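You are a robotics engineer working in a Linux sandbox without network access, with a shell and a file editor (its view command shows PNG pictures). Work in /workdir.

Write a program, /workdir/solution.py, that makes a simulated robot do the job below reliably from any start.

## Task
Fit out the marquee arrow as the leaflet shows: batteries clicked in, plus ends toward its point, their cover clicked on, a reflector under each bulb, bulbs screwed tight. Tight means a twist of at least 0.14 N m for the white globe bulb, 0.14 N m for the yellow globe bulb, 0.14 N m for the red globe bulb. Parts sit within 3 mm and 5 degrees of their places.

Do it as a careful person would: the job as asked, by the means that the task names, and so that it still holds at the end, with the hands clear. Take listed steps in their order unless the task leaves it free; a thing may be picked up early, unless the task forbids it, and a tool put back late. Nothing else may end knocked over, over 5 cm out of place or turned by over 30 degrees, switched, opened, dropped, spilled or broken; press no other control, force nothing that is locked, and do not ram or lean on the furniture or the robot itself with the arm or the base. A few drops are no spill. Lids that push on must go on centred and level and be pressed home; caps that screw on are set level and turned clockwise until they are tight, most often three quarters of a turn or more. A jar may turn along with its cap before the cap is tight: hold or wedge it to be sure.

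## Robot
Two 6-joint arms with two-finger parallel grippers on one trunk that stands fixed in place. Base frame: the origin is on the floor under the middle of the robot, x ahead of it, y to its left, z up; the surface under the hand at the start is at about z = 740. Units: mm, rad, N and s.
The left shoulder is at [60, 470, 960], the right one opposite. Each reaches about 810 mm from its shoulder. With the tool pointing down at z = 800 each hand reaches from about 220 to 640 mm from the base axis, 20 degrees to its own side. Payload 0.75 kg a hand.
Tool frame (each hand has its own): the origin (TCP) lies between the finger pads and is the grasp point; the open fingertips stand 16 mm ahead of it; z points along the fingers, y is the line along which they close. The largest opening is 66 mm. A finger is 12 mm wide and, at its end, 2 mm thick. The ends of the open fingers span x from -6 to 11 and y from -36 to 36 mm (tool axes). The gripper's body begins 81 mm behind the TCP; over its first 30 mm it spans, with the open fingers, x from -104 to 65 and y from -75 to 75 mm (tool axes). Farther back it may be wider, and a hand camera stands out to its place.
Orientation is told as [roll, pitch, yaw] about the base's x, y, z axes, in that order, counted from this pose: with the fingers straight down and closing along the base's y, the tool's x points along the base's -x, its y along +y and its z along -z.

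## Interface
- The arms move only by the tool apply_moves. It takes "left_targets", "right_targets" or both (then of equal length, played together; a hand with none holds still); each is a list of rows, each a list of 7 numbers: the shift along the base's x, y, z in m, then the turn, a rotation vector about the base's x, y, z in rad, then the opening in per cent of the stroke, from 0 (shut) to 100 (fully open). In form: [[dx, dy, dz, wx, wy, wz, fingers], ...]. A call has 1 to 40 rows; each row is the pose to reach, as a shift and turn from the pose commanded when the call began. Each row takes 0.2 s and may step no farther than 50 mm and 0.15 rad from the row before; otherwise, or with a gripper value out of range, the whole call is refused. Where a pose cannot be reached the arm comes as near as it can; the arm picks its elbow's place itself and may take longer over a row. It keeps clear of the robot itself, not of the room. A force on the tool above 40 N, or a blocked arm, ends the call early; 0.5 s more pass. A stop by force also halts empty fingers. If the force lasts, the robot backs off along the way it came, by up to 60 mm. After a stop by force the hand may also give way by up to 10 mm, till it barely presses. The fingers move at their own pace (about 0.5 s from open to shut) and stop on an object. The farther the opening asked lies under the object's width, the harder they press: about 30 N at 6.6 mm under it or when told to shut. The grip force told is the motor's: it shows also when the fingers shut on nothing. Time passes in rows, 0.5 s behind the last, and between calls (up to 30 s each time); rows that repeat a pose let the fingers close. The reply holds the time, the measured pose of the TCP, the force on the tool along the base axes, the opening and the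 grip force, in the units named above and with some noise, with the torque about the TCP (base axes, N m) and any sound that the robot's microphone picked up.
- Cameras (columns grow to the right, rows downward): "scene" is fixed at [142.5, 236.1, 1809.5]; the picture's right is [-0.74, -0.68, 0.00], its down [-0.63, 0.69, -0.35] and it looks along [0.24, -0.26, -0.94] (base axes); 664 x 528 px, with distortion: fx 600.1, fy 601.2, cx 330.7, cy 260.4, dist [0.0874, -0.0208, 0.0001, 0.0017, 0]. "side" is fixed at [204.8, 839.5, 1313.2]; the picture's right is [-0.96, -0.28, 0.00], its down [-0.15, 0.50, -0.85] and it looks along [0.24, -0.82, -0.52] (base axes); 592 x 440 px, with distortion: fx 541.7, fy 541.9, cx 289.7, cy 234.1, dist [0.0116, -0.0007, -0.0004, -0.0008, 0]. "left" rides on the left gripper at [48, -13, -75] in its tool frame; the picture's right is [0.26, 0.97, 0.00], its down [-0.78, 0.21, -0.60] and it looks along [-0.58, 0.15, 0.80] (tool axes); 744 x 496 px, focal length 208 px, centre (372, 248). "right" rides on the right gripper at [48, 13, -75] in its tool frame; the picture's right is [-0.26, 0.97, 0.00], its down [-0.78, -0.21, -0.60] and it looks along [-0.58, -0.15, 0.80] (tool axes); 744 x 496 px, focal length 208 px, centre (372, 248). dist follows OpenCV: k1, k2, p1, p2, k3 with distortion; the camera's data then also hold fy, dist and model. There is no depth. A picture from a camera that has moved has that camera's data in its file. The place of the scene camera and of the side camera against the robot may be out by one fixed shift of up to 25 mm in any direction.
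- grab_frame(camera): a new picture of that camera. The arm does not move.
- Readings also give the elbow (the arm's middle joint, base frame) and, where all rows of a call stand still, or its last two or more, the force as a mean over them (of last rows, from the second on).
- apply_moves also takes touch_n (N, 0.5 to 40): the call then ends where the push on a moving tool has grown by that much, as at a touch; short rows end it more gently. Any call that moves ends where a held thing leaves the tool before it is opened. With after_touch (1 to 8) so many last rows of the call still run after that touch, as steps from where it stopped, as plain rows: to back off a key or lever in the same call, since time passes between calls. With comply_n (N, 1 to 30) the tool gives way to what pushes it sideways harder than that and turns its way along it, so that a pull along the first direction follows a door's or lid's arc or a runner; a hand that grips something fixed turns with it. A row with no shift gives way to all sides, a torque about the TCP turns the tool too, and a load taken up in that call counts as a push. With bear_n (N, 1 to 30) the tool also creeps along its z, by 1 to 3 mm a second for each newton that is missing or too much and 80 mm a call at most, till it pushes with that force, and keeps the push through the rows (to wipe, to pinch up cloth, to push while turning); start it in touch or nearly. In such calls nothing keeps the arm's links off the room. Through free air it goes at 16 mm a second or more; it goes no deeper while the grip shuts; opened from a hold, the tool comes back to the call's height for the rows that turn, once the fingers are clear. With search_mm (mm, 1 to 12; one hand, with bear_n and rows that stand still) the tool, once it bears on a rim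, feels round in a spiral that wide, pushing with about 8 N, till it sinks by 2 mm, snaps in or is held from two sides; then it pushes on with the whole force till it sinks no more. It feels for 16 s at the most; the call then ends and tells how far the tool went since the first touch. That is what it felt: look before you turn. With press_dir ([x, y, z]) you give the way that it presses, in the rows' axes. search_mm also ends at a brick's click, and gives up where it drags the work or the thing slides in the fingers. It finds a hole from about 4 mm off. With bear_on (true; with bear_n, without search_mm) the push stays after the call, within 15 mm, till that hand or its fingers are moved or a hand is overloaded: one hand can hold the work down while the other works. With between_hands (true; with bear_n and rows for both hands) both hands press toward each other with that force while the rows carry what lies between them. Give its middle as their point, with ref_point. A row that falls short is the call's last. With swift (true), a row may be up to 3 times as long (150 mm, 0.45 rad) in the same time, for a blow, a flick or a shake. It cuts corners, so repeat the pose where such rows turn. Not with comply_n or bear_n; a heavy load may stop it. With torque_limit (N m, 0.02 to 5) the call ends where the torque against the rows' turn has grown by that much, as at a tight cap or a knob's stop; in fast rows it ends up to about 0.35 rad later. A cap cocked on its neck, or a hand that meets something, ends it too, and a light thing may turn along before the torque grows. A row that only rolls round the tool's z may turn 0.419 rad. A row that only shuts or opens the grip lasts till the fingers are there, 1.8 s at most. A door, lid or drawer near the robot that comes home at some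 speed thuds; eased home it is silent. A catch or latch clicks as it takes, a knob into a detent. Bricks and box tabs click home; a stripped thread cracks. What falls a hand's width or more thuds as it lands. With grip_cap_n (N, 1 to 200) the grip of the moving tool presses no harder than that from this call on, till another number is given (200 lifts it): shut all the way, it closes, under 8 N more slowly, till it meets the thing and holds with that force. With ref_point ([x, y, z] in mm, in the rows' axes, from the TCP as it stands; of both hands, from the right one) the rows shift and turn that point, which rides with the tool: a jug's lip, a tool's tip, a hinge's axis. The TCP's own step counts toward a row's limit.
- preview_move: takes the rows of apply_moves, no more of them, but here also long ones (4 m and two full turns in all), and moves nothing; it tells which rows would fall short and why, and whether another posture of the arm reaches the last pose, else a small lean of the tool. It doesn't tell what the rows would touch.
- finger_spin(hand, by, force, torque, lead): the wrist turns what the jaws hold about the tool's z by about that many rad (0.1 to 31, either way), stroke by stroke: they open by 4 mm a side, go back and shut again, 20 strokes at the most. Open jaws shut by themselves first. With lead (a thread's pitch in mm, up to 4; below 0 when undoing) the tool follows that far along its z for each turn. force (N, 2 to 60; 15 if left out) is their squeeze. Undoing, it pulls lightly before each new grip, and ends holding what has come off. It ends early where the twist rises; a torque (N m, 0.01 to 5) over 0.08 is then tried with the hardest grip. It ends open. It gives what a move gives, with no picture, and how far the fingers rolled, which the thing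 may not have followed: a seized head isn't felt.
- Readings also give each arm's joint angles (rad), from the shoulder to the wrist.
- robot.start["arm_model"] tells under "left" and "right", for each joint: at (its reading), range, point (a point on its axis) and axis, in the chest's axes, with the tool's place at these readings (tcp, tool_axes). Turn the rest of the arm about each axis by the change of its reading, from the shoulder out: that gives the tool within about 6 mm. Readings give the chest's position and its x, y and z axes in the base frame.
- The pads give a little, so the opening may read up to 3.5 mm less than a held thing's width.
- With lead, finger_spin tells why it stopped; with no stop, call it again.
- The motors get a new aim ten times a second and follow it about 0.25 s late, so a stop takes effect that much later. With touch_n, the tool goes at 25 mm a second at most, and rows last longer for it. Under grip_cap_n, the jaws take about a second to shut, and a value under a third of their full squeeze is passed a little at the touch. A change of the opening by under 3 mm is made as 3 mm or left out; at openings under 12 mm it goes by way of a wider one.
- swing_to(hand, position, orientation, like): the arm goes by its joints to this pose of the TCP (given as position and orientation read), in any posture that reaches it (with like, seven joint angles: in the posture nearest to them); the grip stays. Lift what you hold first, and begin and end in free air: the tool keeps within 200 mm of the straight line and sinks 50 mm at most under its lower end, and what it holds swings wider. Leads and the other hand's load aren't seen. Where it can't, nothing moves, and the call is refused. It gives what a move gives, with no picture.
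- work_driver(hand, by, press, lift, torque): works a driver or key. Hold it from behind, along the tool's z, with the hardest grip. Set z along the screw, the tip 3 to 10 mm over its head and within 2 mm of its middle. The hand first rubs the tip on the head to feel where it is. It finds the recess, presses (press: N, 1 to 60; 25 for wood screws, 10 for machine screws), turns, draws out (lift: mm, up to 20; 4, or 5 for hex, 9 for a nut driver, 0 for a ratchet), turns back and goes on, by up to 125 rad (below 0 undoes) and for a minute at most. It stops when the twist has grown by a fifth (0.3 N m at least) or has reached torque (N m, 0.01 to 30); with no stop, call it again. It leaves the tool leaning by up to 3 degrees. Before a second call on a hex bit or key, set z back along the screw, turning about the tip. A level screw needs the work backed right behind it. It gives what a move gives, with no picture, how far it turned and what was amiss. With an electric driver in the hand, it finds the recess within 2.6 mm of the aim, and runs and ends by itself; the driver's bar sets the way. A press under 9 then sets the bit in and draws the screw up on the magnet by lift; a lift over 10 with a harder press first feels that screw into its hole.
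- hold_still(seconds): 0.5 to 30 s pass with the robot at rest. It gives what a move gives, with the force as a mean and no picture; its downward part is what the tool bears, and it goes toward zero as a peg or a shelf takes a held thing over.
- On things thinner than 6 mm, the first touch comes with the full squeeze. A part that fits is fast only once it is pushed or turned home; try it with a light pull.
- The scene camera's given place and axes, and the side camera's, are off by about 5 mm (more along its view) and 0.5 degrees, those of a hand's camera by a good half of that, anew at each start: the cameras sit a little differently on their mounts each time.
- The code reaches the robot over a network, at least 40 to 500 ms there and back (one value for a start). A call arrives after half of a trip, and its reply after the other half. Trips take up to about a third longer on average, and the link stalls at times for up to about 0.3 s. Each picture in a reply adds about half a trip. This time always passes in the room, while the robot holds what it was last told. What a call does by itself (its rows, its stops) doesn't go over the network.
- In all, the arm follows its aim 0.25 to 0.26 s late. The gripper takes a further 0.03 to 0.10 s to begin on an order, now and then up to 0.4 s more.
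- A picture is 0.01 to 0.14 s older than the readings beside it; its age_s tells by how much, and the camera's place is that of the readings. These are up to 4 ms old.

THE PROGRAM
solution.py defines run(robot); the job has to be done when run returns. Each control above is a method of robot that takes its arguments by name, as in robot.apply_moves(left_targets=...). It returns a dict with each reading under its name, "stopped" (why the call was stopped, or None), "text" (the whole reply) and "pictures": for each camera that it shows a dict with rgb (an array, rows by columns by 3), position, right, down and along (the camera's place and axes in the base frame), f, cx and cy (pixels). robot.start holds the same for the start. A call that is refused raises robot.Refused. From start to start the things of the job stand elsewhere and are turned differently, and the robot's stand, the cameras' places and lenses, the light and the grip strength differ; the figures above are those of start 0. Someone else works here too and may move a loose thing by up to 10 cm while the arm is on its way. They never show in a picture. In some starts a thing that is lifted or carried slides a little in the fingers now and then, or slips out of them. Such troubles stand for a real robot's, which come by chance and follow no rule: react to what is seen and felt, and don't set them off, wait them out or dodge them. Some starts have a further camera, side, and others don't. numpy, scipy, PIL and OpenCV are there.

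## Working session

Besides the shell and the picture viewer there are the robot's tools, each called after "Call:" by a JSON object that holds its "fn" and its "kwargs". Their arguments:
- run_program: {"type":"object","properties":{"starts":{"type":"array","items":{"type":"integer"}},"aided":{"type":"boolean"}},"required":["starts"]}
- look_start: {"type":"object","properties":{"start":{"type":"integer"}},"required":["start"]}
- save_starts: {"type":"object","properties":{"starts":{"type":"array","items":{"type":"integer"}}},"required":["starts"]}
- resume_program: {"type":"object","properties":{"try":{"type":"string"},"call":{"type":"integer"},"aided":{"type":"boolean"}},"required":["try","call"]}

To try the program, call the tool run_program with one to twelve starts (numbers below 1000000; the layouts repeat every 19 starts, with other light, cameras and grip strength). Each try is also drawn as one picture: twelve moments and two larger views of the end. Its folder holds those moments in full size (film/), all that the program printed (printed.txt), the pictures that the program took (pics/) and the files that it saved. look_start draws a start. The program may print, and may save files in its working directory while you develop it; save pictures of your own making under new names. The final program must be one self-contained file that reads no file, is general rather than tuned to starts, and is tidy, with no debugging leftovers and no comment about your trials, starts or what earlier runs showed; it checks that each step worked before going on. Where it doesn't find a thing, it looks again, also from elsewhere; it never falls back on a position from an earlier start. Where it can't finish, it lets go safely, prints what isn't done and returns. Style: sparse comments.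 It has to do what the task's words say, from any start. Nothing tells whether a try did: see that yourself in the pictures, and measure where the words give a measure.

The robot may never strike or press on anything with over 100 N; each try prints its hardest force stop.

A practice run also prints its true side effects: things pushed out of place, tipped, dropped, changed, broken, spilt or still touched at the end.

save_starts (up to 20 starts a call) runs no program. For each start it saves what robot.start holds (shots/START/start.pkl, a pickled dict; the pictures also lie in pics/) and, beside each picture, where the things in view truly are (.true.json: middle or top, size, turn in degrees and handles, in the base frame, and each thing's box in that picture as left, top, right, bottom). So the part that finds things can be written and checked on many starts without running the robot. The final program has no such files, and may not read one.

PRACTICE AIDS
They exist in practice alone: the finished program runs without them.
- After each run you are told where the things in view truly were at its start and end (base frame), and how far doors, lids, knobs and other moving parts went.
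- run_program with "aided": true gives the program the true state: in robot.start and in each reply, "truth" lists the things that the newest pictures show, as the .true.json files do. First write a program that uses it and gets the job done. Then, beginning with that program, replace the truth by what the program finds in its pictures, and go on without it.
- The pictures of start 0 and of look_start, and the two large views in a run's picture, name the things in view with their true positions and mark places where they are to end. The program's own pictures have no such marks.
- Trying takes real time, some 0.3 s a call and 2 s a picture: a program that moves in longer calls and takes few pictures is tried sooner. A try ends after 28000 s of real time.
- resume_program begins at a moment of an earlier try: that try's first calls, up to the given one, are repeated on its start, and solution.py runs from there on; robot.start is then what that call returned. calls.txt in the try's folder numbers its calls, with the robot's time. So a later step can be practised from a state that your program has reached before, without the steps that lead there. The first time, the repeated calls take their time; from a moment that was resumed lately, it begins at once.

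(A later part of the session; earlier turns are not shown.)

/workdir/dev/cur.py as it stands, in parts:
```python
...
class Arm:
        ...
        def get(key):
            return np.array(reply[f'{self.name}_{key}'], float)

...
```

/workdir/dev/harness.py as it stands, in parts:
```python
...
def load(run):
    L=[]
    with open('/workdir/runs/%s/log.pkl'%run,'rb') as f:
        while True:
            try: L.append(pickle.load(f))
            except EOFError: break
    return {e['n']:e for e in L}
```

Call:
{"fn": "run_program", "kwargs": {"starts": [154,156,157,158,159,160,161,162,163,164,165,166], "aided": true}}

```text
start 154: the program ran to its end; ended at 669 s after 390 calls; force stops 0; side effects: none; picture: runs/050_start154/film.png
truly, at the start (base frame, mm): red marquee arrow middle [457.0, 23.0, 752.0], turned -178.0 degrees; silver reflector middle [420.0, 406.0, 752.0], turned 90.0 degrees; silver reflector middle [420.0, 328.0, 752.0], turned 90.0 degrees; silver reflector middle [419.0, 250.0, 752.0], turned 90.0 degrees; silver reflector middle [515.0, 369.0, 752.0], turned 90.0 degrees; silver reflector middle [559.0, 291.0, 752.0], turned -156.0 degrees; green battery middle [335.0, 398.0, 751.0], turned -90.0 degrees; green battery middle [335.0, 328.0, 751.0], turned 90.0 degrees; green battery middle [334.0, 258.0, 751.0], turned -90.0 degrees; battery cover middle [359.0, -311.0, 754.0], turned -117.0 degrees; white globe bulb middle [447.0, -393.0, 775.0], turned 91.0 degrees; white globe bulb middle [572.0, -274.0, 773.0], turned -58.0 degrees; yellow globe bulb middle [538.0, -425.0, 775.0], turned 91.0 degrees; yellow globe bulb middle [446.0, -313.0, 775.0], turned 91.0 degrees; red globe bulb middle [537.0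, -351.0, 775.0], turned 91.0 degrees; reflector tray middle [445.0, 328.0, 746.0], turned -90.0 degrees
truly, at the end (base frame, mm): red marquee arrow middle [372.0, -21.0, 752.0], turned 149.0 degrees; silver reflector middle [430.0, -55.0, 753.0], turned 109.0 degrees; silver reflector middle [347.0, 45.0, 753.0], turned -124.0 degrees; silver reflector middle [370.0, -21.0, 753.0], turned -162.0 degrees; silver reflector middle [301.0, -32.0, 753.0], turned 99.0 degrees; silver reflector middle [487.0, 308.0, 752.0], turned -151.0 degrees; green battery middle [490.0, -92.0, 756.0], turned 149.0 degrees; green battery middle [481.0, -107.0, 756.0], turned 149.0 degrees; green battery middle [500.0, -76.0, 756.0], turned 149.0 degrees; battery cover middle [490.0, -92.0, 769.0], turned 149.0 degrees; white globe bulb middle [447.0, -393.0, 775.0], turned 91.0 degrees; white globe bulb middle [572.0, -274.0, 773.0], turned -58.0 degrees; yellow globe bulb middle [538.0, -425.0, 775.0], turned 91.0 degrees; yellow globe bulb middle [446.0, -313.0, 775.0], turned 91.0 degrees; red globe bulb middle [537.0, -351.0, 775.0], turned 91.0 degrees; reflector tray middle [444.0, 328.0, 746.0], turned -90.0 degrees
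Trying again: stopped in row 12 (left hand): the held thing left the tool; the commanded pose is now the measured one
Trying again: stopped in row 10 (left hand): the held thing left the tool; the commanded pose is now the measured one
Trying again: stopped in row 8 (left hand): the held thing left the tool; the commanded pose is now the measured one
Trying again: the reflector is not where it was seen
Trying again: the reflector is in its seat already
Trying again: the reflector is not in its seat
Trying again: the reflector is in its seat already
Trying again: the reflector is not in its seat
Trying again: the reflector is in its seat already
Trying again: the reflector is not in its seat
Trying again: the reflector is in its seat already
Trying again: the reflector is not in its seat

start 156: the program ran to its end; ended at 1253 s after 822 calls; force stops 0; side effects: none; picture: runs/050_start156/film.png
truly, at the start (base frame, mm): red marquee arrow middle [413.0, -20.0, 752.0], turned -90.0 degrees; silver reflector middle [366.0, 392.0, 752.0], turned 90.0 degrees; silver reflector middle [365.0, 314.0, 752.0], turned 90.0 degrees; silver reflector middle [365.0, 236.0, 752.0], turned 90.0 degrees; silver reflector middle [498.0, 343.0, 752.0], turned -150.0 degrees; silver reflector middle [460.0, 271.0, 752.0], turned 90.0 degrees; green battery middle [281.0, 384.0, 751.0], turned -90.0 degrees; green battery middle [280.0, 314.0, 751.0], turned 90.0 degrees; green battery middle [280.0, 244.0, 751.0], turned -90.0 degrees; battery cover middle [317.0, -327.0, 754.0], turned -80.0 degrees; white globe bulb middle [388.0, -395.0, 775.0], turned 90.0 degrees; white globe bulb middle [550.0, -263.0, 755.0], turned 94.0 degrees; yellow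 globe bulb middle [478.0, -429.0, 775.0], turned 90.0 degrees; yellow globe bulb middle [388.0, -315.0, 775.0], turned 90.0 degrees; red globe bulb middle [627.0, -331.0, 762.0], turned 160.0 degrees; reflector tray middle [390.0, 314.0, 746.0], turned -90.0 degrees
truly, at the end (base frame, mm): red marquee arrow middle [401.0, -26.0, 752.0], turned -86.0 degrees; silver reflector middle [396.0, 42.0, 753.0], turned 34.0 degrees; silver reflector middle [402.0, -28.0, 753.0], turned -17.0 degrees; silver reflector middle [450.0, -77.0, 753.0], turned -66.0 degrees; silver reflector middle [410.0, -137.0, 753.0], turned 96.0 degrees; silver reflector middle [361.0, -85.0, 753.0], turned -19.0 degrees; green battery middle [390.0, 112.0, 756.0], turned -86.0 degrees; green battery middle [408.0, 113.0, 756.0], turned -87.0 degrees; green battery middle [372.0, 111.0, 757.0], turned -87.0 degrees; battery cover middle [390.0, 112.0, 769.0], turned 94.0 degrees; white globe bulb middle [395.0, 42.0, 781.0], turned -76.0 degrees; white globe bulb middle [401.0, -28.0, 781.0], turned 176.0 degrees; yellow globe bulb middle [450.0, -78.0, 781.0], turned -86.0 degrees; yellow globe bulb middle [360.0, -85.0, 781.0], turned -105.0 degrees; red globe bulb middle [409.0, -137.0, 781.0], turned -17.0 degrees; bulb tray middle [388.0, -355.0, 749.0], turned -90.0 degrees

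start 157: the program ran to its end; ended at 1291 s after 811 calls; force stops 0; side effects: none; picture: runs/050_start157/film.png
truly, at the start (base frame, mm): red marquee arrow middle [418.0, -21.0, 752.0], turned -89.0 degrees; silver reflector middle [363.0, 393.0, 752.0], turned 90.0 degrees; silver reflector middle [363.0, 315.0, 752.0], turned 90.0 degrees; silver reflector middle [363.0, 237.0, 752.0], turned 90.0 degrees; silver reflector middle [497.0, 364.0, 752.0], turned -142.0 degrees; silver reflector middle [491.0, 253.0, 752.0], turned -152.0 degrees; green battery middle [278.0, 385.0, 751.0], turned -90.0 degrees; green battery middle [278.0, 315.0, 751.0], turned 90.0 degrees; green battery middle [278.0, 245.0, 751.0], turned -90.0 degrees; battery cover middle [338.0, -360.0, 754.0], turned -87.0 degrees; white globe bulb middle [427.0, -395.0, 775.0], turned 93.0 degrees; white globe bulb middle [345.0, -291.0, 759.0], turned -74.0 degrees; yellow globe bulb middle [519.0, -423.0, 775.0], turned 93.0 degrees; yellow globe bulb middle [422.0, -315.0, 775.0], turned 93.0 degrees; red globe bulb middle [514.0, -350.0, 775.0], turned 93.0 degrees; reflector tray middle [388.0, 315.0, 746.0], turned -90.0 degrees
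truly, at the end (base frame, mm): red marquee arrow middle [399.0, -24.0, 752.0], turned -87.0 degrees; silver reflector middle [395.0, 44.0, 753.0], turned 56.0 degrees; silver reflector middle [399.0, -25.0, 753.0], turned 9.0 degrees; silver reflector middle [447.0, -78.0, 753.0], turned -87.0 degrees; silver reflector middle [356.0, -82.0, 753.0], turned 138.0 degrees; silver reflector middle [404.0, -135.0, 753.0], turned 120.0 degrees; green battery middle [392.0, 114.0, 756.0], turned -88.0 degrees; green battery middle [410.0, 115.0, 756.0], turned -88.0 degrees; green battery middle [374.0, 113.0, 756.0], turned -88.0 degrees; battery cover middle [392.0, 114.0, 769.0], turned -87.0 degrees; white globe bulb middle [396.0, 44.0, 781.0], turned -44.0 degrees; white globe bulb middle [399.0, -26.0, 781.0], turned -9.0 degrees; yellow globe bulb middle [446.0, -78.0, 781.0], turned -53.0 degrees; yellow globe bulb middle [356.0, -82.0, 781.0], turned -74.0 degrees; red globe bulb middle [404.0, -136.0, 781.0], turned -75.0 degrees; orange t-shirt middle [547.0, -640.0, 775.0], its own corners (two of the hem, then the upper outer ends) [[466.0, -635.0, 742.0], [542.0, -617.0, 741.0], [563.0, -738.0, 741.0], [486.0, -567.0, 743.0]], the middle of its top edge [639.0, -693.0, 742.0], 17% lying open
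Trying again: stopped in row 13 (left hand): the held thing left the tool; the commanded pose is now the measured one

start 158: the program ran to its end; ended at 1738 s after 956 calls; force stops 0; side effects: none; picture: runs/050_start158/film.png
truly, at the start (base frame, mm): red marquee arrow middle [514.0, 31.0, 752.0], turned -92.0 degrees; silver reflector middle [410.0, 490.0, 752.0], turned 96.0 degrees; silver reflector middle [417.0, 412.0, 752.0], turned 96.0 degrees; silver reflector middle [425.0, 335.0, 752.0], turned 96.0 degrees; silver reflector middle [508.0, 463.0, 752.0], turned 96.0 degrees; silver reflector middle [516.0, 380.0, 752.0], turned 96.0 degrees; green battery middle [326.0, 474.0, 751.0], turned -84.0 degrees; green battery middle [333.0, 404.0, 751.0], turned 96.0 degrees; green battery middle [340.0, 334.0, 751.0], turned -84.0 degrees; battery cover middle [366.0, -306.0, 754.0], turned -92.0 degrees; white globe bulb middle [451.0, -349.0, 775.0], turned 88.0 degrees; white globe bulb middle [622.0, -233.0, 766.0], turned -10.0 degrees; yellow globe bulb middle [539.0, -386.0, 775.0], turned 88.0 degrees; yellow globe bulb middle [454.0, -269.0, 775.0], turned 88.0 degrees; red globe bulb middle [487.0, -204.0, 776.0], turned 74.0 degrees; bulb tray middle [452.0, -309.0, 749.0], turned -92.0 degrees
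truly, at the end (base frame, mm): red marquee arrow middle [495.0, 22.0, 752.0], turned -87.0 degrees; silver reflector middle [492.0, 90.0, 753.0], turned 38.0 degrees; silver reflector middle [494.0, 20.0, 753.0], turned -40.0 degrees; silver reflector middle [542.0, -32.0, 753.0], turned 68.0 degrees; silver reflector middle [452.0, -37.0, 753.0], turned -19.0 degrees; silver reflector middle [500.0, -91.0, 753.0], turned -91.0 degrees; green battery middle [488.0, 160.0, 756.0], turned -88.0 degrees; green battery middle [506.0, 161.0, 756.0], turned -89.0 degrees; green battery middle [470.0, 159.0, 756.0], turned -88.0 degrees; battery cover middle [488.0, 160.0, 769.0], turned 93.0 degrees; white globe bulb middle [495.0, 20.0, 781.0], turned -99.0 degrees; white globe bulb middle [492.0, 90.0, 781.0], turned 175.0 degrees; yellow globe bulb middle [542.0, -32.0, 781.0], turned -100.0 degrees; yellow globe bulb middle [452.0, -36.0, 781.0], turned -110.0 degrees; red globe bulb middle [500.0, -90.0, 781.0], turned 85.0 degrees; reflector tray middle [442.0, 415.0, 746.0], turned -84.0 degrees
Trying again: stopped in row 4 (left hand): the held thing left the tool; the commanded pose is now the measured one

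start 159: the program ran to its end; ended at 1230 s after 767 calls; force stops 0; side effects: none; picture: runs/050_start159/film.png
truly, at the start (base frame, mm): red marquee arrow middle [431.0, 21.0, 752.0], turned -88.0 degrees; silver reflector middle [370.0, 454.0, 752.0], turned 88.0 degrees; silver reflector middle [368.0, 376.0, 752.0], turned 88.0 degrees; silver reflector middle [366.0, 298.0, 752.0], turned 88.0 degrees; silver reflector middle [498.0, 404.0, 752.0], turned 165.0 degrees; silver reflector middle [465.0, 320.0, 752.0], turned -173.0 degrees; green battery middle [285.0, 448.0, 751.0], turned -92.0 degrees; green battery middle [283.0, 378.0, 751.0], turned 88.0 degrees; green battery middle [281.0, 308.0, 751.0], turned -92.0 degrees; battery cover middle [285.0, -270.0, 754.0], turned 168.0 degrees; white globe bulb middle [383.0, -345.0, 775.0], turned 90.0 degrees; white globe bulb middle [648.0, -305.0, 755.0], turned 91.0 degrees; yellow globe bulb middle [473.0, -379.0, 775.0], turned 90.0 degrees; yellow globe bulb middle [383.0, -265.0, 775.0], turned 90.0 degrees; red globe bulb middle [555.0, -215.0, 755.0], turned 69.0 degrees; bulb tray middle [383.0, -305.0, 749.0], turned -90.0 degrees
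truly, at the end (base frame, mm): red marquee arrow middle [402.0, 19.0, 752.0], turned -74.0 degrees; silver reflector middle [383.0, 85.0, 753.0], turned -75.0 degrees; silver reflector middle [403.0, 17.0, 753.0], turned -6.0 degrees; silver reflector middle [461.0, -22.0, 753.0], turned 105.0 degrees; silver reflector middle [433.0, -89.0, 753.0], turned 71.0 degrees; silver reflector middle [375.0, -47.0, 753.0], turned 93.0 degrees; green battery middle [363.0, 151.0, 756.0], turned -74.0 degrees; green battery middle [380.0, 156.0, 757.0], turned -75.0 degrees; green battery middle [346.0, 146.0, 757.0], turned -74.0 degrees; battery cover middle [363.0, 151.0, 769.0], turned 106.0 degrees; white globe bulb middle [402.0, 17.0, 781.0], turned -93.0 degrees; white globe bulb middle [383.0, 84.0, 781.0], turned 29.0 degrees; yellow globe bulb middle [461.0, -22.0, 781.0], turned -83.0 degrees; yellow globe bulb middle [374.0, -48.0, 781.0], turned -103.0 degrees; red globe bulb middle [433.0, -89.0, 781.0], turned -61.0 degrees; reflector tray middle [393.0, 375.0, 746.0], turned -92.0 degrees

start 160: the program ran to its end; ended at 1533 s after 824 calls; force stops 0; side effects: none; picture: runs/050_start160/film.png
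truly, at the start (base frame, mm): red marquee arrow middle [448.0, -83.0, 752.0], turned -166.0 degrees; silver reflector middle [419.0, 329.0, 752.0], turned 94.0 degrees; silver reflector middle [425.0, 251.0, 752.0], turned 94.0 degrees; silver reflector middle [430.0, 173.0, 752.0], turned 94.0 degrees; silver reflector middle [548.0, 322.0, 752.0], turned -94.0 degrees; silver reflector middle [564.0, 199.0, 752.0], turned -61.0 degrees; green battery middle [335.0, 315.0, 751.0], turned -86.0 degrees; green battery middle [340.0, 245.0, 751.0], turned 94.0 degrees; green battery middle [345.0, 176.0, 751.0], turned -86.0 degrees; battery cover middle [375.0, -371.0, 754.0], turned 37.0 degrees; white globe bulb middle [461.0, -449.0, 775.0], turned 97.0 degrees; white globe bulb middle [537.0, -325.0, 775.0], turned 97.0 degrees; yellow globe bulb middle [554.0, -472.0, 775.0], turned 97.0 degrees; yellow globe bulb middle [451.0, -369.0, 775.0], turned 97.0 degrees; red globe bulb middle [625.0, -283.0, 755.0], turned -1.0 degrees; bulb tray middle [456.0, -409.0, 749.0], turned -83.0 degrees
truly, at the end (base frame, mm): red marquee arrow middle [435.0, -93.0, 752.0], turned -169.0 degrees; silver reflector middle [502.0, -79.0, 753.0], turned 16.0 degrees; silver reflector middle [433.0, -93.0, 753.0], turned 6.0 degrees; silver reflector middle [388.0, -148.0, 753.0], turned 103.0 degrees; silver reflector middle [371.0, -59.0, 753.0], turned -116.0 degrees; silver reflector middle [326.0, -114.0, 753.0], turned -74.0 degrees; green battery middle [570.0, -66.0, 756.0], turned -169.0 degrees; green battery middle [574.0, -84.0, 756.0], turned -169.0 degrees; green battery middle [567.0, -48.0, 756.0], turned -170.0 degrees; battery cover middle [570.0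, -66.0, 769.0], turned 11.0 degrees; white globe bulb middle [433.0, -93.0, 781.0], turned -41.0 degrees; white globe bulb middle [502.0, -80.0, 781.0], turned 172.0 degrees; yellow globe bulb middle [389.0, -148.0, 781.0], turned -41.0 degrees; yellow globe bulb middle [371.0, -60.0, 781.0], turned -52.0 degrees; red globe bulb middle [325.0, -115.0, 781.0], turned -136.0 degrees; bulb tray middle [455.0, -409.0, 749.0], turned -83.0 degrees
Trying again: stopped in row 7 (right hand): the held thing left the tool; the commanded pose is now the measured one
Trying again: stopped in row 6 (left hand): the held thing left the tool; the commanded pose is now the measured one
Trying again: the bulb is not in its socket
Trying again: the red bulb is in its seat already

start 161: the program ran to its end; ended at 1174 s after 732 calls; force stops 0; side effects: none; picture: runs/050_start161/film.png
truly, at the start (base frame, mm): red marquee arrow middle [532.0, -72.0, 752.0], turned 87.0 degrees; silver reflector middle [475.0, 347.0, 752.0], turned 88.0 degrees; silver reflector middle [472.0, 269.0, 752.0], turned 88.0 degrees; silver reflector middle [470.0, 191.0, 752.0], turned 88.0 degrees; silver reflector middle [569.0, 308.0, 752.0], turned 88.0 degrees; silver reflector middle [588.0, 201.0, 752.0], turned -137.0 degrees; green battery middle [390.0, 341.0, 751.0], turned -92.0 degrees; green battery middle [387.0, 271.0, 751.0], turned 88.0 degrees; green battery middle [385.0, 201.0, 751.0], turned -92.0 degrees; battery cover middle [411.0, -401.0, 754.0], turned -91.0 degrees; white globe bulb middle [497.0, -442.0, 775.0], turned 89.0 degrees; white globe bulb middle [651.0, -500.0, 755.0], turned 166.0 degrees; yellow globe bulb middle [586.0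, -478.0, 775.0], turned 89.0 degrees; yellow globe bulb middle [498.0, -362.0, 775.0], turned 89.0 degrees; red globe bulb middle [588.0, -404.0, 775.0], turned 89.0 degrees; reflector tray middle [497.0, 268.0, 746.0], turned -92.0 degrees
truly, at the end (base frame, mm): red marquee arrow middle [517.0, -63.0, 752.0], turned 97.0 degrees; silver reflector middle [525.0, -131.0, 753.0], turned -155.0 degrees; silver reflector middle [518.0, -61.0, 753.0], turned 144.0 degrees; silver reflector middle [466.0, -13.0, 753.0], turned -106.0 degrees; silver reflector middle [555.0, -2.0, 753.0], turned -6.0 degrees; silver reflector middle [504.0, 48.0, 753.0], turned 158.0 degrees; green battery middle [535.0, -200.0, 756.0], turned 98.0 degrees; green battery middle [517.0, -203.0, 756.0], turned 98.0 degrees; green battery middle [553.0, -198.0, 756.0], turned 98.0 degrees; battery cover middle [535.0, -200.0, 769.0], turned -83.0 degrees; white globe bulb middle [526.0, -131.0, 781.0], turned -84.0 degrees; white globe bulb middle [517.0, -61.0, 781.0], turned -11.0 degrees; yellow globe bulb middle [465.0, -14.0, 781.0], turned -74.0 degrees; yellow globe bulb middle [555.0, -2.0, 781.0], turned -104.0 degrees; red globe bulb middle [503.0, 48.0, 781.0], turned -74.0 degrees; bulb tray middle [496.0, -403.0, 749.0], turned -91.0 degrees

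start 162: the program ran to its end; ended at 1609 s after 962 calls; force stops 0; side effects: none; picture: runs/050_start162/film.png
truly, at the start (base frame, mm): red marquee arrow middle [575.0, 42.0, 752.0], turned -91.0 degrees; silver reflector middle [513.0, 443.0, 752.0], turned 90.0 degrees; silver reflector middle [513.0, 365.0, 752.0], turned 90.0 degrees; silver reflector middle [513.0, 287.0, 752.0], turned 90.0 degrees; silver reflector middle [608.0, 407.0, 752.0], turned 90.0 degrees; silver reflector middle [608.0, 323.0, 752.0], turned 90.0 degrees; green battery middle [428.0, 435.0, 751.0], turned -90.0 degrees; green battery middle [428.0, 365.0, 751.0], turned 90.0 degrees; green battery middle [428.0, 295.0, 751.0], turned -90.0 degrees; battery cover middle [463.0, -307.0, 754.0], turned -90.0 degrees; white globe bulb middle [538.0, -345.0, 775.0], turned 90.0 degrees; white globe bulb middle [523.0, -164.0, 766.0], turned 90.0 degrees; yellow globe bulb middle [628.0, -379.0, 775.0], turned 90.0 degrees; yellow globe bulb middle [538.0, -265.0, 775.0], turned 90.0 degrees; red globe bulb middle [628.0, -305.0, 775.0], turned 90.0 degrees; reflector tray middle [538.0, 365.0, 746.0], turned -90.0 degrees
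truly, at the end (base frame, mm): red marquee arrow middle [550.0, 17.0, 752.0], turned -89.0 degrees; silver reflector middle [548.0, 85.0, 753.0], turned 32.0 degrees; silver reflector middle [550.0, 15.0, 753.0], turned -38.0 degrees; silver reflector middle [596.0, -38.0, 753.0], turned -40.0 degrees; silver reflector middle [506.0, -40.0, 753.0], turned -34.0 degrees; silver reflector middle [553.0, -95.0, 753.0], turned 99.0 degrees; green battery middle [547.0, 155.0, 756.0], turned -90.0 degrees; green battery middle [565.0, 156.0, 757.0], turned -90.0 degrees; green battery middle [529.0, 155.0, 757.0], turned -89.0 degrees; battery cover middle [547.0, 155.0, 769.0], turned 91.0 degrees; white globe bulb middle [548.0, 85.0, 781.0], turned -129.0 degrees; white globe bulb middle [550.0, 15.0, 781.0], turned 122.0 degrees; yellow globe bulb middle [596.0, -38.0, 781.0], turned -39.0 degrees; yellow globe bulb middle [506.0, -39.0, 781.0], turned -48.0 degrees; red globe bulb middle [552.0, -94.0, 781.0], turned -49.0 degrees; reflector tray middle [537.0, 365.0, 746.0], turned -90.0 degrees

start 163: the program ran to its end; ended at 1519 s after 847 calls; force stops 0; side effects: none; picture: runs/050_start163/film.png
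truly, at the start (base frame, mm): red marquee arrow middle [492.0, 47.0, 752.0], turned 180.0 degrees; silver reflector middle [473.0, 416.0, 752.0], turned 92.0 degrees; silver reflector middle [476.0, 338.0, 752.0], turned 92.0 degrees; silver reflector middle [479.0, 260.0, 752.0], turned 92.0 degrees; silver reflector middle [569.0, 384.0, 752.0], turned 92.0 degrees; silver reflector middle [611.0, 280.0, 752.0], turned 36.0 degrees; green battery middle [388.0, 405.0, 751.0], turned -88.0 degrees; green battery middle [391.0, 335.0, 751.0], turned 92.0 degrees; green battery middle [394.0, 265.0, 751.0], turned -88.0 degrees; battery cover middle [403.0, -309.0, 754.0], turned -89.0 degrees; white globe bulb middle [491.0, -348.0, 775.0], turned 91.0 degrees; white globe bulb middle [464.0, -154.0, 755.0], turned -100.0 degrees; yellow globe bulb middle [581.0, -380.0, 775.0], turned 91.0 degrees; yellow globe bulb middle [489.0, -268.0, 775.0], turned 91.0 degrees; red globe bulb middle [425.0, -225.0, 759.0], turned -8.0 degrees; reflector tray middle [501.0, 339.0, 746.0], turned -88.0 degrees
truly, at the end (base frame, mm): red marquee arrow middle [476.0, 40.0, 752.0], turned 175.0 degrees; silver reflector middle [543.0, 33.0, 753.0], turned 157.0 degrees; silver reflector middle [473.0, 40.0, 753.0], turned 117.0 degrees; silver reflector middle [417.0, 0.0, 753.0], turned 168.0 degrees; silver reflector middle [423.0, 89.0, 753.0], turned 58.0 degrees; silver reflector middle [364.0, 48.0, 753.0], turned -17.0 degrees; green battery middle [613.0, 29.0, 756.0], turned 175.0 degrees; green battery middle [612.0, 11.0, 756.0], turned 175.0 degrees; green battery middle [615.0, 46.0, 756.0], turned 175.0 degrees; battery cover middle [613.0, 29.0, 769.0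], turned -4.0 degrees; white globe bulb middle [543.0, 34.0, 781.0], turned -53.0 degrees; white globe bulb middle [474.0, 40.0, 781.0], turned -15.0 degrees; yellow globe bulb middle [416.0, 0.0, 781.0], turned -44.0 degrees; yellow globe bulb middle [423.0, 89.0, 781.0], turned -54.0 degrees; red globe bulb middle [364.0, 49.0, 781.0], turned -14.0 degrees; reflector tray middle [500.0, 339.0, 746.0], turned -88.0 degrees

start 164: the program ran to its end; ended at 1780 s after 881 calls; force stops 0; side effects: none; picture: runs/050_start164/film.png
truly, at the start (base frame, mm): red marquee arrow middle [462.0, 35.0, 752.0], turned -94.0 degrees; silver reflector middle [421.0, 476.0, 752.0], turned 89.0 degrees; silver reflector middle [419.0, 398.0, 752.0], turned 89.0 degrees; silver reflector middle [418.0, 320.0, 752.0], turned 89.0 degrees; silver reflector middle [515.0, 439.0, 752.0], turned 89.0 degrees; silver reflector middle [514.0, 355.0, 752.0], turned 89.0 degrees; green battery middle [335.0, 469.0, 751.0], turned -91.0 degrees; green battery middle [334.0, 399.0, 751.0], turned 89.0 degrees; green battery middle [333.0, 329.0, 751.0], turned -91.0 degrees; battery cover middle [351.0, -305.0, 754.0], turned -90.0 degrees; white globe bulb middle [438.0, -345.0, 775.0], turned 90.0 degrees; white globe bulb middle [636.0, -259.0, 755.0], turned 15.0 degrees; yellow globe bulb middle [528.0, -379.0, 775.0], turned 90.0 degrees; yellow globe bulb middle [438.0, -265.0, 775.0], turned 90.0 degrees; red globe bulb middle [528.0, -305.0, 775.0], turned 90.0 degrees; reflector tray middle [444.0, 398.0, 746.0], turned -91.0 degrees
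truly, at the end (base frame, mm): red marquee arrow middle [444.0, 15.0, 752.0], turned -104.0 degrees; silver reflector middle [460.0, 81.0, 753.0], turned 17.0 degrees; silver reflector middle [443.0, 12.0, 753.0], turned 105.0 degrees; silver reflector middle [474.0, -51.0, 753.0], turned -106.0 degrees; silver reflector middle [386.0, -29.0, 753.0], turned 135.0 degrees; silver reflector middle [417.0, -94.0, 753.0], turned 104.0 degrees; green battery middle [476.0, 149.0, 756.0], turned -104.0 degrees; green battery middle [494.0, 145.0, 756.0], turned -105.0 degrees; green battery middle [459.0, 153.0, 756.0], turned -105.0 degrees; battery cover middle [476.0, 149.0, 769.0], turned -104.0 degrees; white globe bulb middle [443.0, 13.0, 781.0], turned 27.0 degrees; white globe bulb middle [460.0, 81.0, 781.0], turned 41.0 degrees; yellow globe bulb middle [474.0, -50.0, 781.0], turned 27.0 degrees; yellow globe bulb middle [387.0, -29.0, 781.0], turned 16.0 degrees; red globe bulb middle [417.0, -94.0, 781.0], turned 37.0 degrees; reflector tray middle [444.0, 398.0, 746.0], turned -91.0 degrees
Trying again: stopped in row 35 (left hand): the held thing left the tool; the commanded pose is now the measured one
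Trying again: the white bulb does not go in

start 165: the program ran to its end; ended at 1655 s after 946 calls; force stops 0; side effects: none; picture: runs/050_start165/film.png
truly, at the start (base frame, mm): red marquee arrow middle [527.0, -133.0, 752.0], turned -90.0 degrees; silver reflector middle [471.0, 300.0, 752.0], turned 90.0 degrees; silver reflector middle [471.0, 222.0, 752.0], turned 90.0 degrees; silver reflector middle [472.0, 144.0, 752.0], turned 90.0 degrees; silver reflector middle [566.0, 264.0, 752.0], turned 90.0 degrees; silver reflector middle [604.0, 181.0, 752.0], turned -35.0 degrees; green battery middle [386.0, 292.0, 751.0], turned -90.0 degrees; green battery middle [386.0, 222.0, 751.0], turned 90.0 degrees; green battery middle [387.0, 152.0, 751.0], turned -90.0 degrees; battery cover middle [399.0, -459.0, 754.0], turned -91.0 degrees; white globe bulb middle [485.0, -500.0, 775.0], turned 89.0 degrees; white globe bulb middle [681.0, -369.0, 755.0], turned 163.0 degrees; yellow globe bulb middle [575.0, -535.0, 775.0], turned 89.0 degrees; yellow globe bulb middle [486.0, -420.0, 775.0], turned 89.0 degrees; red globe bulb middle [576.0, -461.0, 775.0], turned 89.0 degrees; bulb tray middle [486.0, -460.0, 749.0], turned -91.0 degrees
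truly, at the end (base frame, mm): red marquee arrow middle [509.0, -134.0, 752.0], turned -100.0 degrees; silver reflector middle [520.0, -67.0, 753.0], turned 60.0 degrees; silver reflector middle [509.0, -136.0, 753.0], turned 164.0 degrees; silver reflector middle [543.0, -198.0, 753.0], turned 10.0 degrees; silver reflector middle [456.0, -182.0, 753.0], turned 139.0 degrees; silver reflector middle [491.0, -246.0, 753.0], turned -5.0 degrees; green battery middle [532.0, 2.0, 756.0], turned -100.0 degrees; green battery middle [549.0, -1.0, 756.0], turned -100.0 degrees; green battery middle [514.0, 5.0, 756.0], turned -100.0 degrees; battery cover middle [532.0, 2.0, 769.0], turned 81.0 degrees; white globe bulb middle [508.0, -136.0, 781.0], turned 39.0 degrees; white globe bulb middle [520.0, -67.0, 781.0], turned 62.0 degrees; yellow globe bulb middle [544.0, -197.0, 781.0], turned 39.0 degrees; yellow globe bulb middle [455.0, -182.0, 781.0], turned 39.0 degrees; red globe bulb middle [490.0, -245.0, 781.0], turned 37.0 degrees; bulb tray middle [485.0, -460.0, 749.0], turned -91.0 degrees

start 166: the program ran to its end; ended at 766 s after 477 calls; force stops 0; side effects: none; picture: runs/050_start166/film.png
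truly, at the start (base frame, mm): red marquee arrow middle [454.0, -16.0, 752.0], turned -169.0 degrees; silver reflector middle [427.0, 423.0, 752.0], turned 84.0 degrees; silver reflector middle [418.0, 346.0, 752.0], turned 84.0 degrees; silver reflector middle [410.0, 268.0, 752.0], turned 84.0 degrees; silver reflector middle [546.0, 371.0, 752.0], turned 170.0 degrees; silver reflector middle [508.0, 294.0, 752.0], turned 84.0 degrees; green battery middle [342.0, 425.0, 751.0], turned -96.0 degrees; green battery middle [334.0, 355.0, 751.0], turned 84.0 degrees; green battery middle [326.0, 286.0, 751.0], turned -96.0 degrees; battery cover middle [353.0, -252.0, 754.0], turned 49.0 degrees; white globe bulb middle [449.0, -348.0, 775.0], turned 94.0 degrees; white globe bulb middle [532.0, -229.0, 775.0], turned 94.0 degrees; yellow globe bulb middle [541.0, -377.0, 775.0], turned 94.0 degrees; yellow globe bulb middle [444.0, -269.0, 775.0], turned 94.0 degrees; red globe bulb middle [601.0, -189.0, 755.0], turned 79.0 degrees; reflector tray middle [443.0, 343.0, 746.0], turned -96.0 degrees
truly, at the end (base frame, mm): red marquee arrow middle [377.0, -28.0, 752.0], turned 155.0 degrees; silver reflector middle [439.0, -57.0, 753.0], turned 80.0 degrees; silver reflector middle [376.0, -27.0, 753.0], turned 38.0 degrees; silver reflector middle [307.0, -44.0, 753.0], turned -172.0 degrees; silver reflector middle [275.0, 20.0, 753.0], turned 164.0 degrees; silver reflector middle [346.0, 38.0, 753.0], turned 47.0 degrees; green battery middle [502.0, -87.0, 756.0], turned 155.0 degrees; green battery middle [494.0, -103.0, 757.0], turned 155.0 degrees; green battery middle [510.0, -70.0, 756.0], turned 155.0 degrees; battery cover middle [502.0, -87.0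, 769.0], turned -25.0 degrees; white globe bulb middle [449.0, -348.0, 775.0], turned 94.0 degrees; white globe bulb middle [532.0, -229.0, 775.0], turned 94.0 degrees; yellow globe bulb middle [541.0, -377.0, 775.0], turned 94.0 degrees; yellow globe bulb middle [350.0, -300.0, 759.0], turned 140.0 degrees; red globe bulb middle [397.0, -229.0, 759.0], turned 166.0 degrees; reflector tray middle [441.0, 348.0, 746.0], turned -97.0 degrees
Trying again: the arm fell short
Trying again: the arm fell short
Trying again: the arm fell short
Trying again: the arm fell short
Trying again: the red bulb is not where it was seen
Trying again: the arm fell short
Trying again: the arm fell short
Trying again: the arm fell short
Trying again: the arm fell short
```

```bash
cd /workdir; W=190 ./trc 050_start166 60
```

```text
[421] axis [0.34 -0.04 -0.94] 160.3 7.88
[424] globe [343.75 -271.71 760.77] from [-2.8 -0.28 2.2] 0.778 28 TRUE [359, -268, 759] y-26 t69
[424] axis [-0.97 0. 0.26] 74.9 17.2
[424] grasp [343.42 -270.65 762.39] slant 0.68 axis in hand [-0.53 0.23 -0.81] True 40 54
[430] TROUBLE the arm fell short
[430] checkpoint trouble
[433] TROUBLE the arm fell short
[433] checkpoint trouble
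[435] scene arrow [375.66 -31.72 2.69] 0.923 False had [375.36 -31.02 2.69] TRUE [377, -28, 752] y155 t0
[435] trays [-0.02 0.02 -3.14] [-0.1 0.02 0.]
[435] listed white bulb [442. -349. 784.] 1 TRUE [449, -348, 775] y94 t0
[435] listed white bulb [526. -232. 784.] 1 TRUE [532, -229, 775] y94 t0
[435] listed yellow bulb [438. -269. 784.] 0.868 TRUE [444, -269, 775] y94 t0
[435] listed yellow bulb [532. -379. 784.] 0.795 TRUE [541, -377, 775] y94 t0
[435] listed red bulb [346. -268. 762.] 0.782 TRUE [359, -268, 759] y-26 t69
[436] TROUBLE the arm fell short
[436] checkpoint trouble
[438] TROUBLE the arm fell short
[438] checkpoint trouble
[439] scene arrow [375.64 -31.73 2.69] 0.926 False had [375.66 -31.72 2.69] TRUE [377, -28, 752] y155 t0
[439] trays [0.02 -0.02 -0.] [0.12 -0.07 -0.]
[439] listed white bulb [442. -349. 784.] 1 TRUE [449, -348, 775] y94 t0
[439] listed white bulb [526. -232. 784.] 1 TRUE [532, -229, 775] y94 t0
[439] listed yellow bulb [438. -269. 784.] 0.869 TRUE [444, -269, 775] y94 t0
[439] listed yellow bulb [532. -377. 784.] 0.782 TRUE [541, -377, 775] y94 t0
[439] listed red bulb [346. -267. 762.] 0.779 TRUE [359, -268, 759] y-26 t69
[441] globe [346.14 -256.22 783.68] from [0.33 11.19 21.19] 0.444 16 TRUE [372, -239, 759] y55 t69
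[441] TROUBLE the red bulb is not where it was seen
[441] checkpoint trouble
[443] TROUBLE the arm fell short
[443] checkpoint trouble
[444] scene arrow [375.69 -31.73 2.69] 0.926 False had [375.64 -31.73 2.69] TRUE [377, -28, 752] y155 t0
[444] trays [-0.01 0.04 0.] [0.12 0.18 -0.]
[444] listed white bulb [442. -349. 784.] 1 TRUE [449, -348, 775] y94 t0
[444] listed white bulb [526. -232. 784.] 1 TRUE [532, -229, 775] y94 t0
[444] listed yellow bulb [438. -269. 784.] 0.858 TRUE [444, -269, 775] y94 t0
[444] listed red bulb [391. -224. 763.] 0.804 TRUE [396, -229, 759] y166 t69
[444] listed yellow bulb [532. -377. 784.] 0.796 TRUE [541, -377, 775] y94 t0
[446] globe [439.12 -272.89 783.5] from [0.83 -3.66 -0.49] 1 36 TRUE [444, -269, 775] y94 t0
[446] grasp [439.12 -272.89 788.5] slant 2e-06 axis in hand [0. 0. -1.] True 40 54
[452] near [0.2 -0.07 0.3] 0.889 32
[459] settled [3.21 4.22 2.56]
[460] gripped 38.2 14.2 [4.42 4.81 3.74]
[462] held [6.12 -0. 8.28] [-0.02 0.01 -1.] moved [-0.24 2.14 -0.32 0. 0.01 0.] 0.926 25
[464] TROUBLE the arm fell short
[464] checkpoint trouble
[467] scene arrow [375.63 -31.71 2.69] 0.92 False had [375.69 -31.73 2.69] TRUE [377, -28, 752] y155 t0
[467] trays [0.01 -0.03 -0.] [0.28 0.07 -0.]
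[467] listed white bulb [442. -349. 784.] 1 TRUE [449, -348, 775] y94 t0
[467] listed white bulb [526. -232. 784.] 1 TRUE [532, -229, 775] y94 t0
[467] listed red bulb [391. -224. 763.] 0.809 TRUE [397, -229, 759] y166 t69
[467] listed yellow bulb [533. -379. 784.] 0.781 TRUE [541, -377, 775] y94 t0
[469] TROUBLE the arm fell short
[469] checkpoint trouble
[470] put down [352.64 -296.14 773.74] 0.8 [0.18 0.71 0.68] 1 -3
[476] TROUBLE the arm fell short
[476] checkpoint trouble
[476] GAVE UP the arm fell short [('yellow bulb', 3), ('yellow bulb', 2), ('white bulb', 1), ('white bulb', 0), ('red bulb', 4)]
[477] time 765.5 580.9
[477] end; real 988 s cpu 87 s
```

```bash
cd /workdir; W=170 ./trc 050_start154 75 | head -48
```

```text
[352] scene arrow [373.32 -23.55 2.61] 0.84 False had [373.33 -23.57 2.61] TRUE [372, -21, 752] y149 t0
[352] trays [-0.18 0.02 -0.] [-0.03 -0. 0.]
[352] listed white bulb [572. -279. 763.] 1 TRUE [572, -274, 773] y-58 t0
[352] listed white bulb [452. -393. 784.] 1 TRUE [447, -393, 775] y91 t0
[352] listed yellow bulb [450. -313. 784.] 0.946 TRUE [446, -313, 775] y91 t0
[352] listed yellow bulb [543. -425. 784.] 0.904 TRUE [538, -425, 775] y91 t0
[352] listed red bulb [541. -352. 784.] 0.833 TRUE [537, -351, 775] y91 t0
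[352] listed reflector [488. 306. 744.] 0.832 TRUE [487, 308, 752] y-151 t0
[355] arrow [0.04 -0.29 0.02 0.79 0.43 3.] 0.829 136
[355] seated reflector 3 [1.35 -0.26 -3.94 -13.89 33.55 -0.] 0.625 45 TRUE [347, 45, 753] y-124 t180
[357] arrow [0.3 0.31 -0.12 1.08 -0.83 0.61] 0.825 207
[357] seated reflector 3 [1.64 -0.84 -4.89 0.35 19.45 -0.02] 0.597 43 TRUE [347, 45, 753] y-124 t180
[359] arrow [-0.61 -0.53 -0.26 0.61 -1.09 -1.88] 0.976 288
[359] seated reflector 3 [1.39 -1.24 -5.47 13.8 13.77 -0.24] 0.597 43 TRUE [347, 45, 753] y-124 t180
[359] TROUBLE the reflector is not in its seat
[359] checkpoint trouble
[362] scene arrow [373.35 -23.58 2.61] 0.822 False had [373.05 -24.05 2.61] TRUE [372, -21, 752] y149 t0
[362] trays [-0.02 0.01 -0.] [0.02 -0.03 0.]
[362] listed white bulb [572. -279. 763.] 1 TRUE [572, -274, 773] y-58 t0
[362] listed white bulb [452. -393. 784.] 1 TRUE [447, -393, 775] y91 t0
[362] listed yellow bulb [450. -314. 784.] 0.978 TRUE [446, -313, 775] y91 t0
[362] listed yellow bulb [543. -424. 784.] 0.923 TRUE [538, -425, 775] y91 t0
[362] listed reflector [488. 306. 744.] 0.832 TRUE [487, 308, 752] y-151 t0
[362] listed red bulb [541. -350. 784.] 0.815 TRUE [537, -351, 775] y91 t0
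[362] listed reflector [347. 44. 740.] 0.793 TRUE [347, 45, 753] y-124 t180
[364] inspect reflector [349.35 41.51 740.17] [-0.01 0.01 1.] from [2.72 -2.05 0.18] 0.667 36 TRUE [347, 45, 753] y-124 t180
[364] TROUBLE the reflector is in its seat already
[364] checkpoint trouble
[367] scene arrow [373.29 -23.56 2.61] 0.838 False had [373.35 -23.58 2.61] TRUE [372, -21, 752] y149 t0
[367] trays [0.08 -0.02 0.] [-0.01 0.04 -0.]
[367] listed white bulb [572. -280. 763.] 1 TRUE [572, -274, 773] y-58 t0
[367] listed white bulb [452. -393. 784.] 1 TRUE [447, -393, 775] y91 t0
[367] listed yellow bulb [450. -313. 784.] 0.978 TRUE [446, -313, 775] y91 t0
[367] listed yellow bulb [543. -424. 784.] 0.937 TRUE [538, -425, 775] y91 t0
[367] listed reflector [488. 306. 744.] 0.825 TRUE [487, 308, 752] y-151 t0
[367] listed red bulb [541. -350. 784.] 0.815 TRUE [537, -351, 775] y91 t0
[370] arrow [-0.1 -0.08 0.04 1.1 0.51 2.88] 0.859 140
[370] seated reflector 3 [0.88 -0.41 -3.65 -12.91 50.79 -0.] 0.653 47 TRUE [347, 45, 753] y-124 t180
[372] arrow [0.19 -0.09 -0.44 1.01 -0.58 1.1] 0.831 207
[372] seated reflector 3 [1.35 -0.91 -4.68 1.31 26.56 0.09] 0.681 49 TRUE [347, 45, 753] y-124 t180
[374] arrow [-0.31 -0.13 -0.42 1.06 -1.68 -2.26] 0.973 288
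[374] seated reflector 3 [1.11 -1.35 -5.38 8.48 23.95 -0.16] 0.597 43 TRUE [347, 45, 753] y-124 t180
[374] TROUBLE the reflector is not in its seat
[374] checkpoint trouble
[377] scene arrow [373.28 -23.54 2.61] 0.809 False had [373.07 -23.87 2.61] TRUE [372, -21, 752] y149 t0
[377] trays [-0.56 -0.02 -0.] [-0.05 -0.03 0.]
[377] listed white bulb [572. -280. 763.] 1 TRUE [572, -274, 773] y-58 t0
[377] listed white bulb [452. -393. 784.] 1 TRUE [447, -393, 775] y91 t0
```

```bash
cd /workdir; W=170 ./trc 050_start166 85 | head -26; cat dev/harness.py | head -80; ls runs/050_start166
```

```text
[378] grasp [550.04 366.63 768.5] slant 0.0156 axis in hand [-0. 0. -1.] True 48 62
[382] near [0.08 -0.47 -0.02] 1 54
[383] settled [-0.21 0.13 0.38]
[384] gripped 46.8 9.7 [1.8 0.61 -0.4]
[386] held [4.06 -0.13 23.4] [-0.01 0. -1.] moved [-0.1 1.09 -0.18 2.53 -1.18 0.] 0.956 43
[388] held [3.37 -0.11 24.38] [0.01 0.01 -1.] moved [-0.68 0.02 0.98 7.39 -19.84 0.02] 0.911 41
[388] arrow [-0.08 0.88 -0.48 0.86 -0.68 -0.62] 0.762 179
[390] held [3.83 -0.08 23.75] [-0. 0.01 -1.] moved [0.46 0.03 -0.64 -4.99 13.42 0.04] 1 45
[390] arrow [0.13 -0.3 -0.61 0.42 0.43 -0.14] 0.764 175
[394] peck 0 [0.27 -0.08 12.92] [-2.1 6.6 1.7]
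[395] set [-0.46 0.73 1.59] [0.2 3.2 3.6]
[399] arrow [-0.17 -0.02 -0.32 1.29 -0.15 0.04] 0.708 184
[399] seated reflector 4 [-0.59 -0.16 -0.26 3.48 11.33 0.01] 0.944 68 TRUE [275, 20, 753] y164 t0
[399] checkpoint ('red bulb', 4)
[402] globe [599. -202.58 756.22] from [2.61 -3.42 -2.3] 0.972 35 TRUE [601, -188, 755] y79 t69
[402] axis [0.27 -0.94 0.18] 79.4 7.23
[404] globe [598.41 -202.89 757.69] from [-0.59 -0.31 1.47] 0.944 34 TRUE [601, -188, 755] y79 t69
[404] axis [0.22 -0.95 0.21] 77.7 14
[404] grasp [598.4 -202.24 761.08] slant 0.15 axis in hand [0.69 0.7 -0.18] False 40 54
[410] near [-0.23 0.32 1.77] 0.789 30
[411] settled [-0.65 -0.73 -1.27]
[412] gripped 39 14.9 [-0.24 -0.64 -1.16]
[414] held [0.21 0.32 4.5] [0.67 0.71 -0.24] moved [0.15 1. 0.67 -16.53 77.37 12.24] 0.962 25
[414] put down [348.85 -271.6 768.2] 0.15 [-0.94 0.06 0.34] 1 -3
[421] globe [346.55 -271.43 758.57] from [-1.45 0.57 -5.21] 0.889 32 TRUE [359, -268, 759] y-26 t69
[421] axis [0.34 -0.04 -0.94] 160.3 7.88
import pickle,cv2,numpy as np,time,traceback,io,os,glob,sys,shutil
np.set_printoptions(linewidth=200,suppress=True,precision=2)
H=None
def P(*a):
    if not isinstance(H,Proxy): return
    s=' '.join(('%.3g'%x if abs(x)<100 else '%.1f'%x) if isinstance(x,float) else str(x) for x in a)
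    with open('trace.txt','a') as f: f.write('[%d] %s\n'%(H.n,s))
def pack(r):
    r=dict(r)
    if r.get('pictures'):
        r['pictures']={c:dict(p,rgb=cv2.imencode('.png',np.ascontiguousarray(p['rgb']),[cv2.IMWRITE_PNG_COMPRESSION,1])[1].tobytes()) for c,p in r['pictures'].items()}
    return r
def unpack(r):
    r=dict(r)
    if r.get('pictures'):
        r['pictures']={c:dict(p,rgb=cv2.imdecode(np.frombuffer(p['rgb'],np.uint8),1)) for c,p in r['pictures'].items()}
    return r
class Proxy:
    def __init__(s,robot,n=0):
        s.real=robot;s.start=robot.start;s.Refused=robot.Refused;s.n=n;s.truth=robot.start.get('truth')
        s.f=open('log.pkl','wb');s.put(dict(n=n,name='start',kw={},r=pack(robot.start)))
    def put(s,e): pickle.dump(e,s.f);s.f.flush()
    def __getattr__(s,name):
        if name.startswith('__'): raise AttributeError(name)
        def call(**kw):
            r=getattr(s.real,name)(**kw);s.n+=1
            if r.get('truth') is not None: s.truth=r['truth']
            s.put(dict(n=s.n,name=name,kw=kw,r=pack(r)))
            if r.get('stopped'): P('stopped:',r['stopped'])
            for line in r.get('text','').split('\n'):
                if line and not line.startswith(('left','right','chest','time_s','stops so far')) and name!='grab_frame' and not (r.get('stopped') and r['stopped'] in line): P('  >',line[:260])
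            return r
        return call
def truth(name=''):
    T=H.truth['things'] if isinstance(H.truth,dict) else H.truth
    return [t for t in T if name in t['name']]
def tb(name,near=None):
    if H is None or not getattr(H,'truth',None): return ''
    T=truth({'white bulb':'white g','yellow bulb':'yellow g','red bulb':'red g','white':'white g','yellow':'yellow g','red':'red g','battery':'green b','reflector':'silver'}.get(name,name))
    if near is not None: T=sorted(T,key=lambda t:np.linalg.norm(np.array(t['centre'][:2])-near[:2]))[:1]
    return 'TRUE '+' | '.join('%s y%g t%g'%(t['centre'],t['yaw'],t['tilt']) for t in T)
class Pk(pickle.Pickler):
    def persistent_id(s,o): return 'robot' if isinstance(o,Proxy) else None
class Un(pickle.Unpickler):
    def persistent_load(s,i): return H
def checkpoint(obj,label=''):
    if not isinstance(H,Proxy): return
    os.makedirs('ck',exist_ok=True)
    with open('ck/%d.pkl'%H.n,'wb') as f: Pk(f).dump(obj)
    P('checkpoint',label)
def restore(path=None):
    return Un(open(path or H.resume,'rb')).load()
def launch(robot,main,resume):
    global H
    H=Proxy(robot,int(resume[1]) if resume else 0)
    H.__dict__['resume']='/workdir/runs/%s/ck/%s.pkl'%tuple(resume[:2]) if resume else None
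    shutil.copy('/workdir/dev/cur.py','cur.py.txt')
    t=time.time()
    try: main(H)
    except Exception:
        P(traceback.format_exc());print(traceback.format_exc()[-1500:])
    P('end; real %.0f s cpu %.0f s'%(time.time()-t,time.process_time()))
def load(run):
    L=[]
    with open('/workdir/runs/%s/log.pkl'%run,'rb') as f:
        while True:
            try: L.append(pickle.load(f))
            except EOFError: break
    return {e['n']:e for e in L}
calls.txt
ck
cur.py.txt
film
film.png
log.pkl
pics
printed.txt
solution.py
trace.txt
```

```bash
cd /workdir; cat > tmp/q1.py <<'EOF'
import sys
from harness import *
import cur
from cur import *
L=load(sys.argv[1]); a,b=int(sys.argv[2]),int(sys.argv[3]); hand=sys.argv[4]
for n in range(a,b):
    e=L[n]; r=e['r']; kw=e['kw']
    t=kw.get(hand+'_targets')
    print(n,e['name'],len(t) if t else '',np.round(np.array(t[-1][:6])*[1e3,1e3,1e3,1,1,1],2) if t else '', 'pos',r.get(hand+'_position'),'q',r.get(hand+'_joint angles'),'F',r.get(hand+'_wrist_force'))
    if n in map(int,sys.argv[5:]): print(r['text'])
EOF
./py tmp/q1.py 050_start166 422 440 right 430 | cut -c1-330
```

```text
422 apply_moves 26 [ -1.52  -0.59 -18.22  -0.64   0.1   -2.8 ] pos [350.8, -265.5, 821.9] q [0.515, 0.552, 0.0, 1.693, 0.18, 1.368, 2.817] F [-5.7, -3.4, 1.3]
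423 apply_moves 3 [-0.12 -0.01 -0.38 -0.05  0.01 -0.08] pos [351.2, -265.6, 821.7] q [0.511, 0.56, 0.0, 1.681, 0.185, 1.384, 2.911] F [-5.5, -2.6, 1.2]
424 grab_frame   pos None q None F None
425 apply_moves 27 [-7.49  7.18  0.83  0.37  0.09  2.85] pos [346.3, -261.2, 817.2] q [0.757, 0.267, 0.0, 2.138, -0.36, 0.7, 0.639] F [3.5, 3.4, -3.4]
426 apply_moves 25 [-13.18  -4.47 -25.46  -1.02   0.11   2.21] pos [336.5, -263.8, 805.9] q [0.958, 0.281, 0.0, 2.361, -1.22, 0.613, -0.787] F [1.7, 0.7, 2.1]
427 apply_moves 4 [  0.37   1.   -27.49  -0.01  -0.01   0.01] pos [336.4, -263.9, 805.8] q [0.958, 0.281, 0.0, 2.361, -1.22, 0.613, -0.787] F [0.6, 0.6, 2.5]
428 apply_moves 4 [ -5.73  -5.31 -21.98  -0.02   0.01   0.01] pos [336.3, -264.0, 805.7] q [0.958, 0.281, 0.0, 2.361, -1.22, 0.613, -0.787] F [0.8, -0.6, 1.5]
429 apply_moves 4 [ -4.03  -1.4  -20.09  -0.01   0.01   0.01] pos [333.6, -267.2, 804.4] q [0.96, 0.281, 0.0, 2.363, -1.192, 0.62, -0.833] F [1.4, 1.3, -1.5]
430 apply_moves 5 [ -9.62  -5.07 -32.05   0.     0.02   0.01] pos [328.1, -274.5, 802.6] q [0.963, 0.281, 0.0, 2.368, -1.136, 0.641, -0.897] F [2.5, 1.9, -4.0]
time_s: 649.2
left_position: [267.3, 560.9, 999.8]
left_orientation: [-0.007, 0.024, 0.216]
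left_wrist_force: [-0.6, -0.2, -0.8]
left_torque: [-0.03, -0.02, 0.0]
left_width: 54.8
left_grasp_force: 0.1
left_joint angles: [-0.414, -0.401, 0.0, 2.173, 0.002, 1.396, -0.199]
left_elbow: [3.0, 445.0, 1258.9]
right_position: [328.1, -274.5, 802.6]
right_orientation: [0.023, 0.599, 2.855]
right_wrist_force: [2.5, 1.9, -4.0]
right_torque: [0.04, -0.02, -0.01]
right_width: 54.0
right_grasp_force: 0.0
right_joint angles: [0.963, 0.281, 0.0, 2.368, -1.136, 0.641, -0.897]
right_elbow: [140.2, -354.9, 1231.9]
right hand out of reach, approached as far as the arm can: row 2 (row 2: the arm would meet the robot's body; short by 9.0 mm and 0.017 rad)
right joints allow a turn about the tool's z of: [3.84, -2.094]
chest position: [-0.1, -0.0, 960.1]
chest axes: [[1.0, 0.0, 0.0], [0.0, 1.0, 0.0], [0.0, 0.0, 1.0]]
431 apply_moves 2 [ 9.17  5.69 37.92  0.   -0.03 -0.02] pos [333.4, -272.5, 836.3] q [0.967, 0.19, 0.0, 2.335, -1.018, 0.728, -1.042] F [0.7, 0.2, -3.8]
432 apply_moves 32 [ -53.65 -289.04  143.99    0.73   -0.6    -2.73] pos [279.3, -553.6, 986.3] q [-0.106, -0.351, 0.0, 2.211, -0.311, 1.361, 0.106] F [-3.4, 1.2, -1.6]
433 apply_moves 8 [-15.8  -47.84  21.92  -0.01   0.06  -0.39] pos [264.9, -601.4, 1007.5] q [-0.321, -0.265, 0.0, 2.073, -0.304, 1.52, 0.239] F [-3.7, 2.7, -2.4]
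434 apply_moves 6 [ -5.06  45.2  -20.54   0.41  -0.17   0.19] pos [262.1, -556.8, 988.2] q [-0.482, -0.335, 0.0, 2.168, 0.084, 1.45, -0.187] F [3.7, -1.6, 1.0]
435 grab_frame   pos None q None F None
436 apply_moves 15 [  99.55  296.85 -190.74    0.02   -0.16    1.22] pos [357.7, -267.0, 796.5] q [0.543, 0.361, 0.0, 2.054, 0.147, 0.737, -0.475] F [-3.0, -1.6, 2.0]
437 apply_moves 2 [15.34  1.25 36.73 -0.02 -0.05 -0.01] pos [371.0, -266.7, 824.1] q [0.546, 0.316, 0.0, 1.998, 0.084, 0.824, -0.426] F [0.1, -0.1, -4.1]
438 apply_moves 15 [ -99.85 -304.15  206.25   -0.19   -0.12   -1.27] pos [273.7, -561.6, 1037.6] q [-0.258, -0.478, 0.0, 2.115, -0.173, 1.426, 0.101] F [-0.2, 0.4, -2.9]
439 grab_frame   pos None q None F None
```

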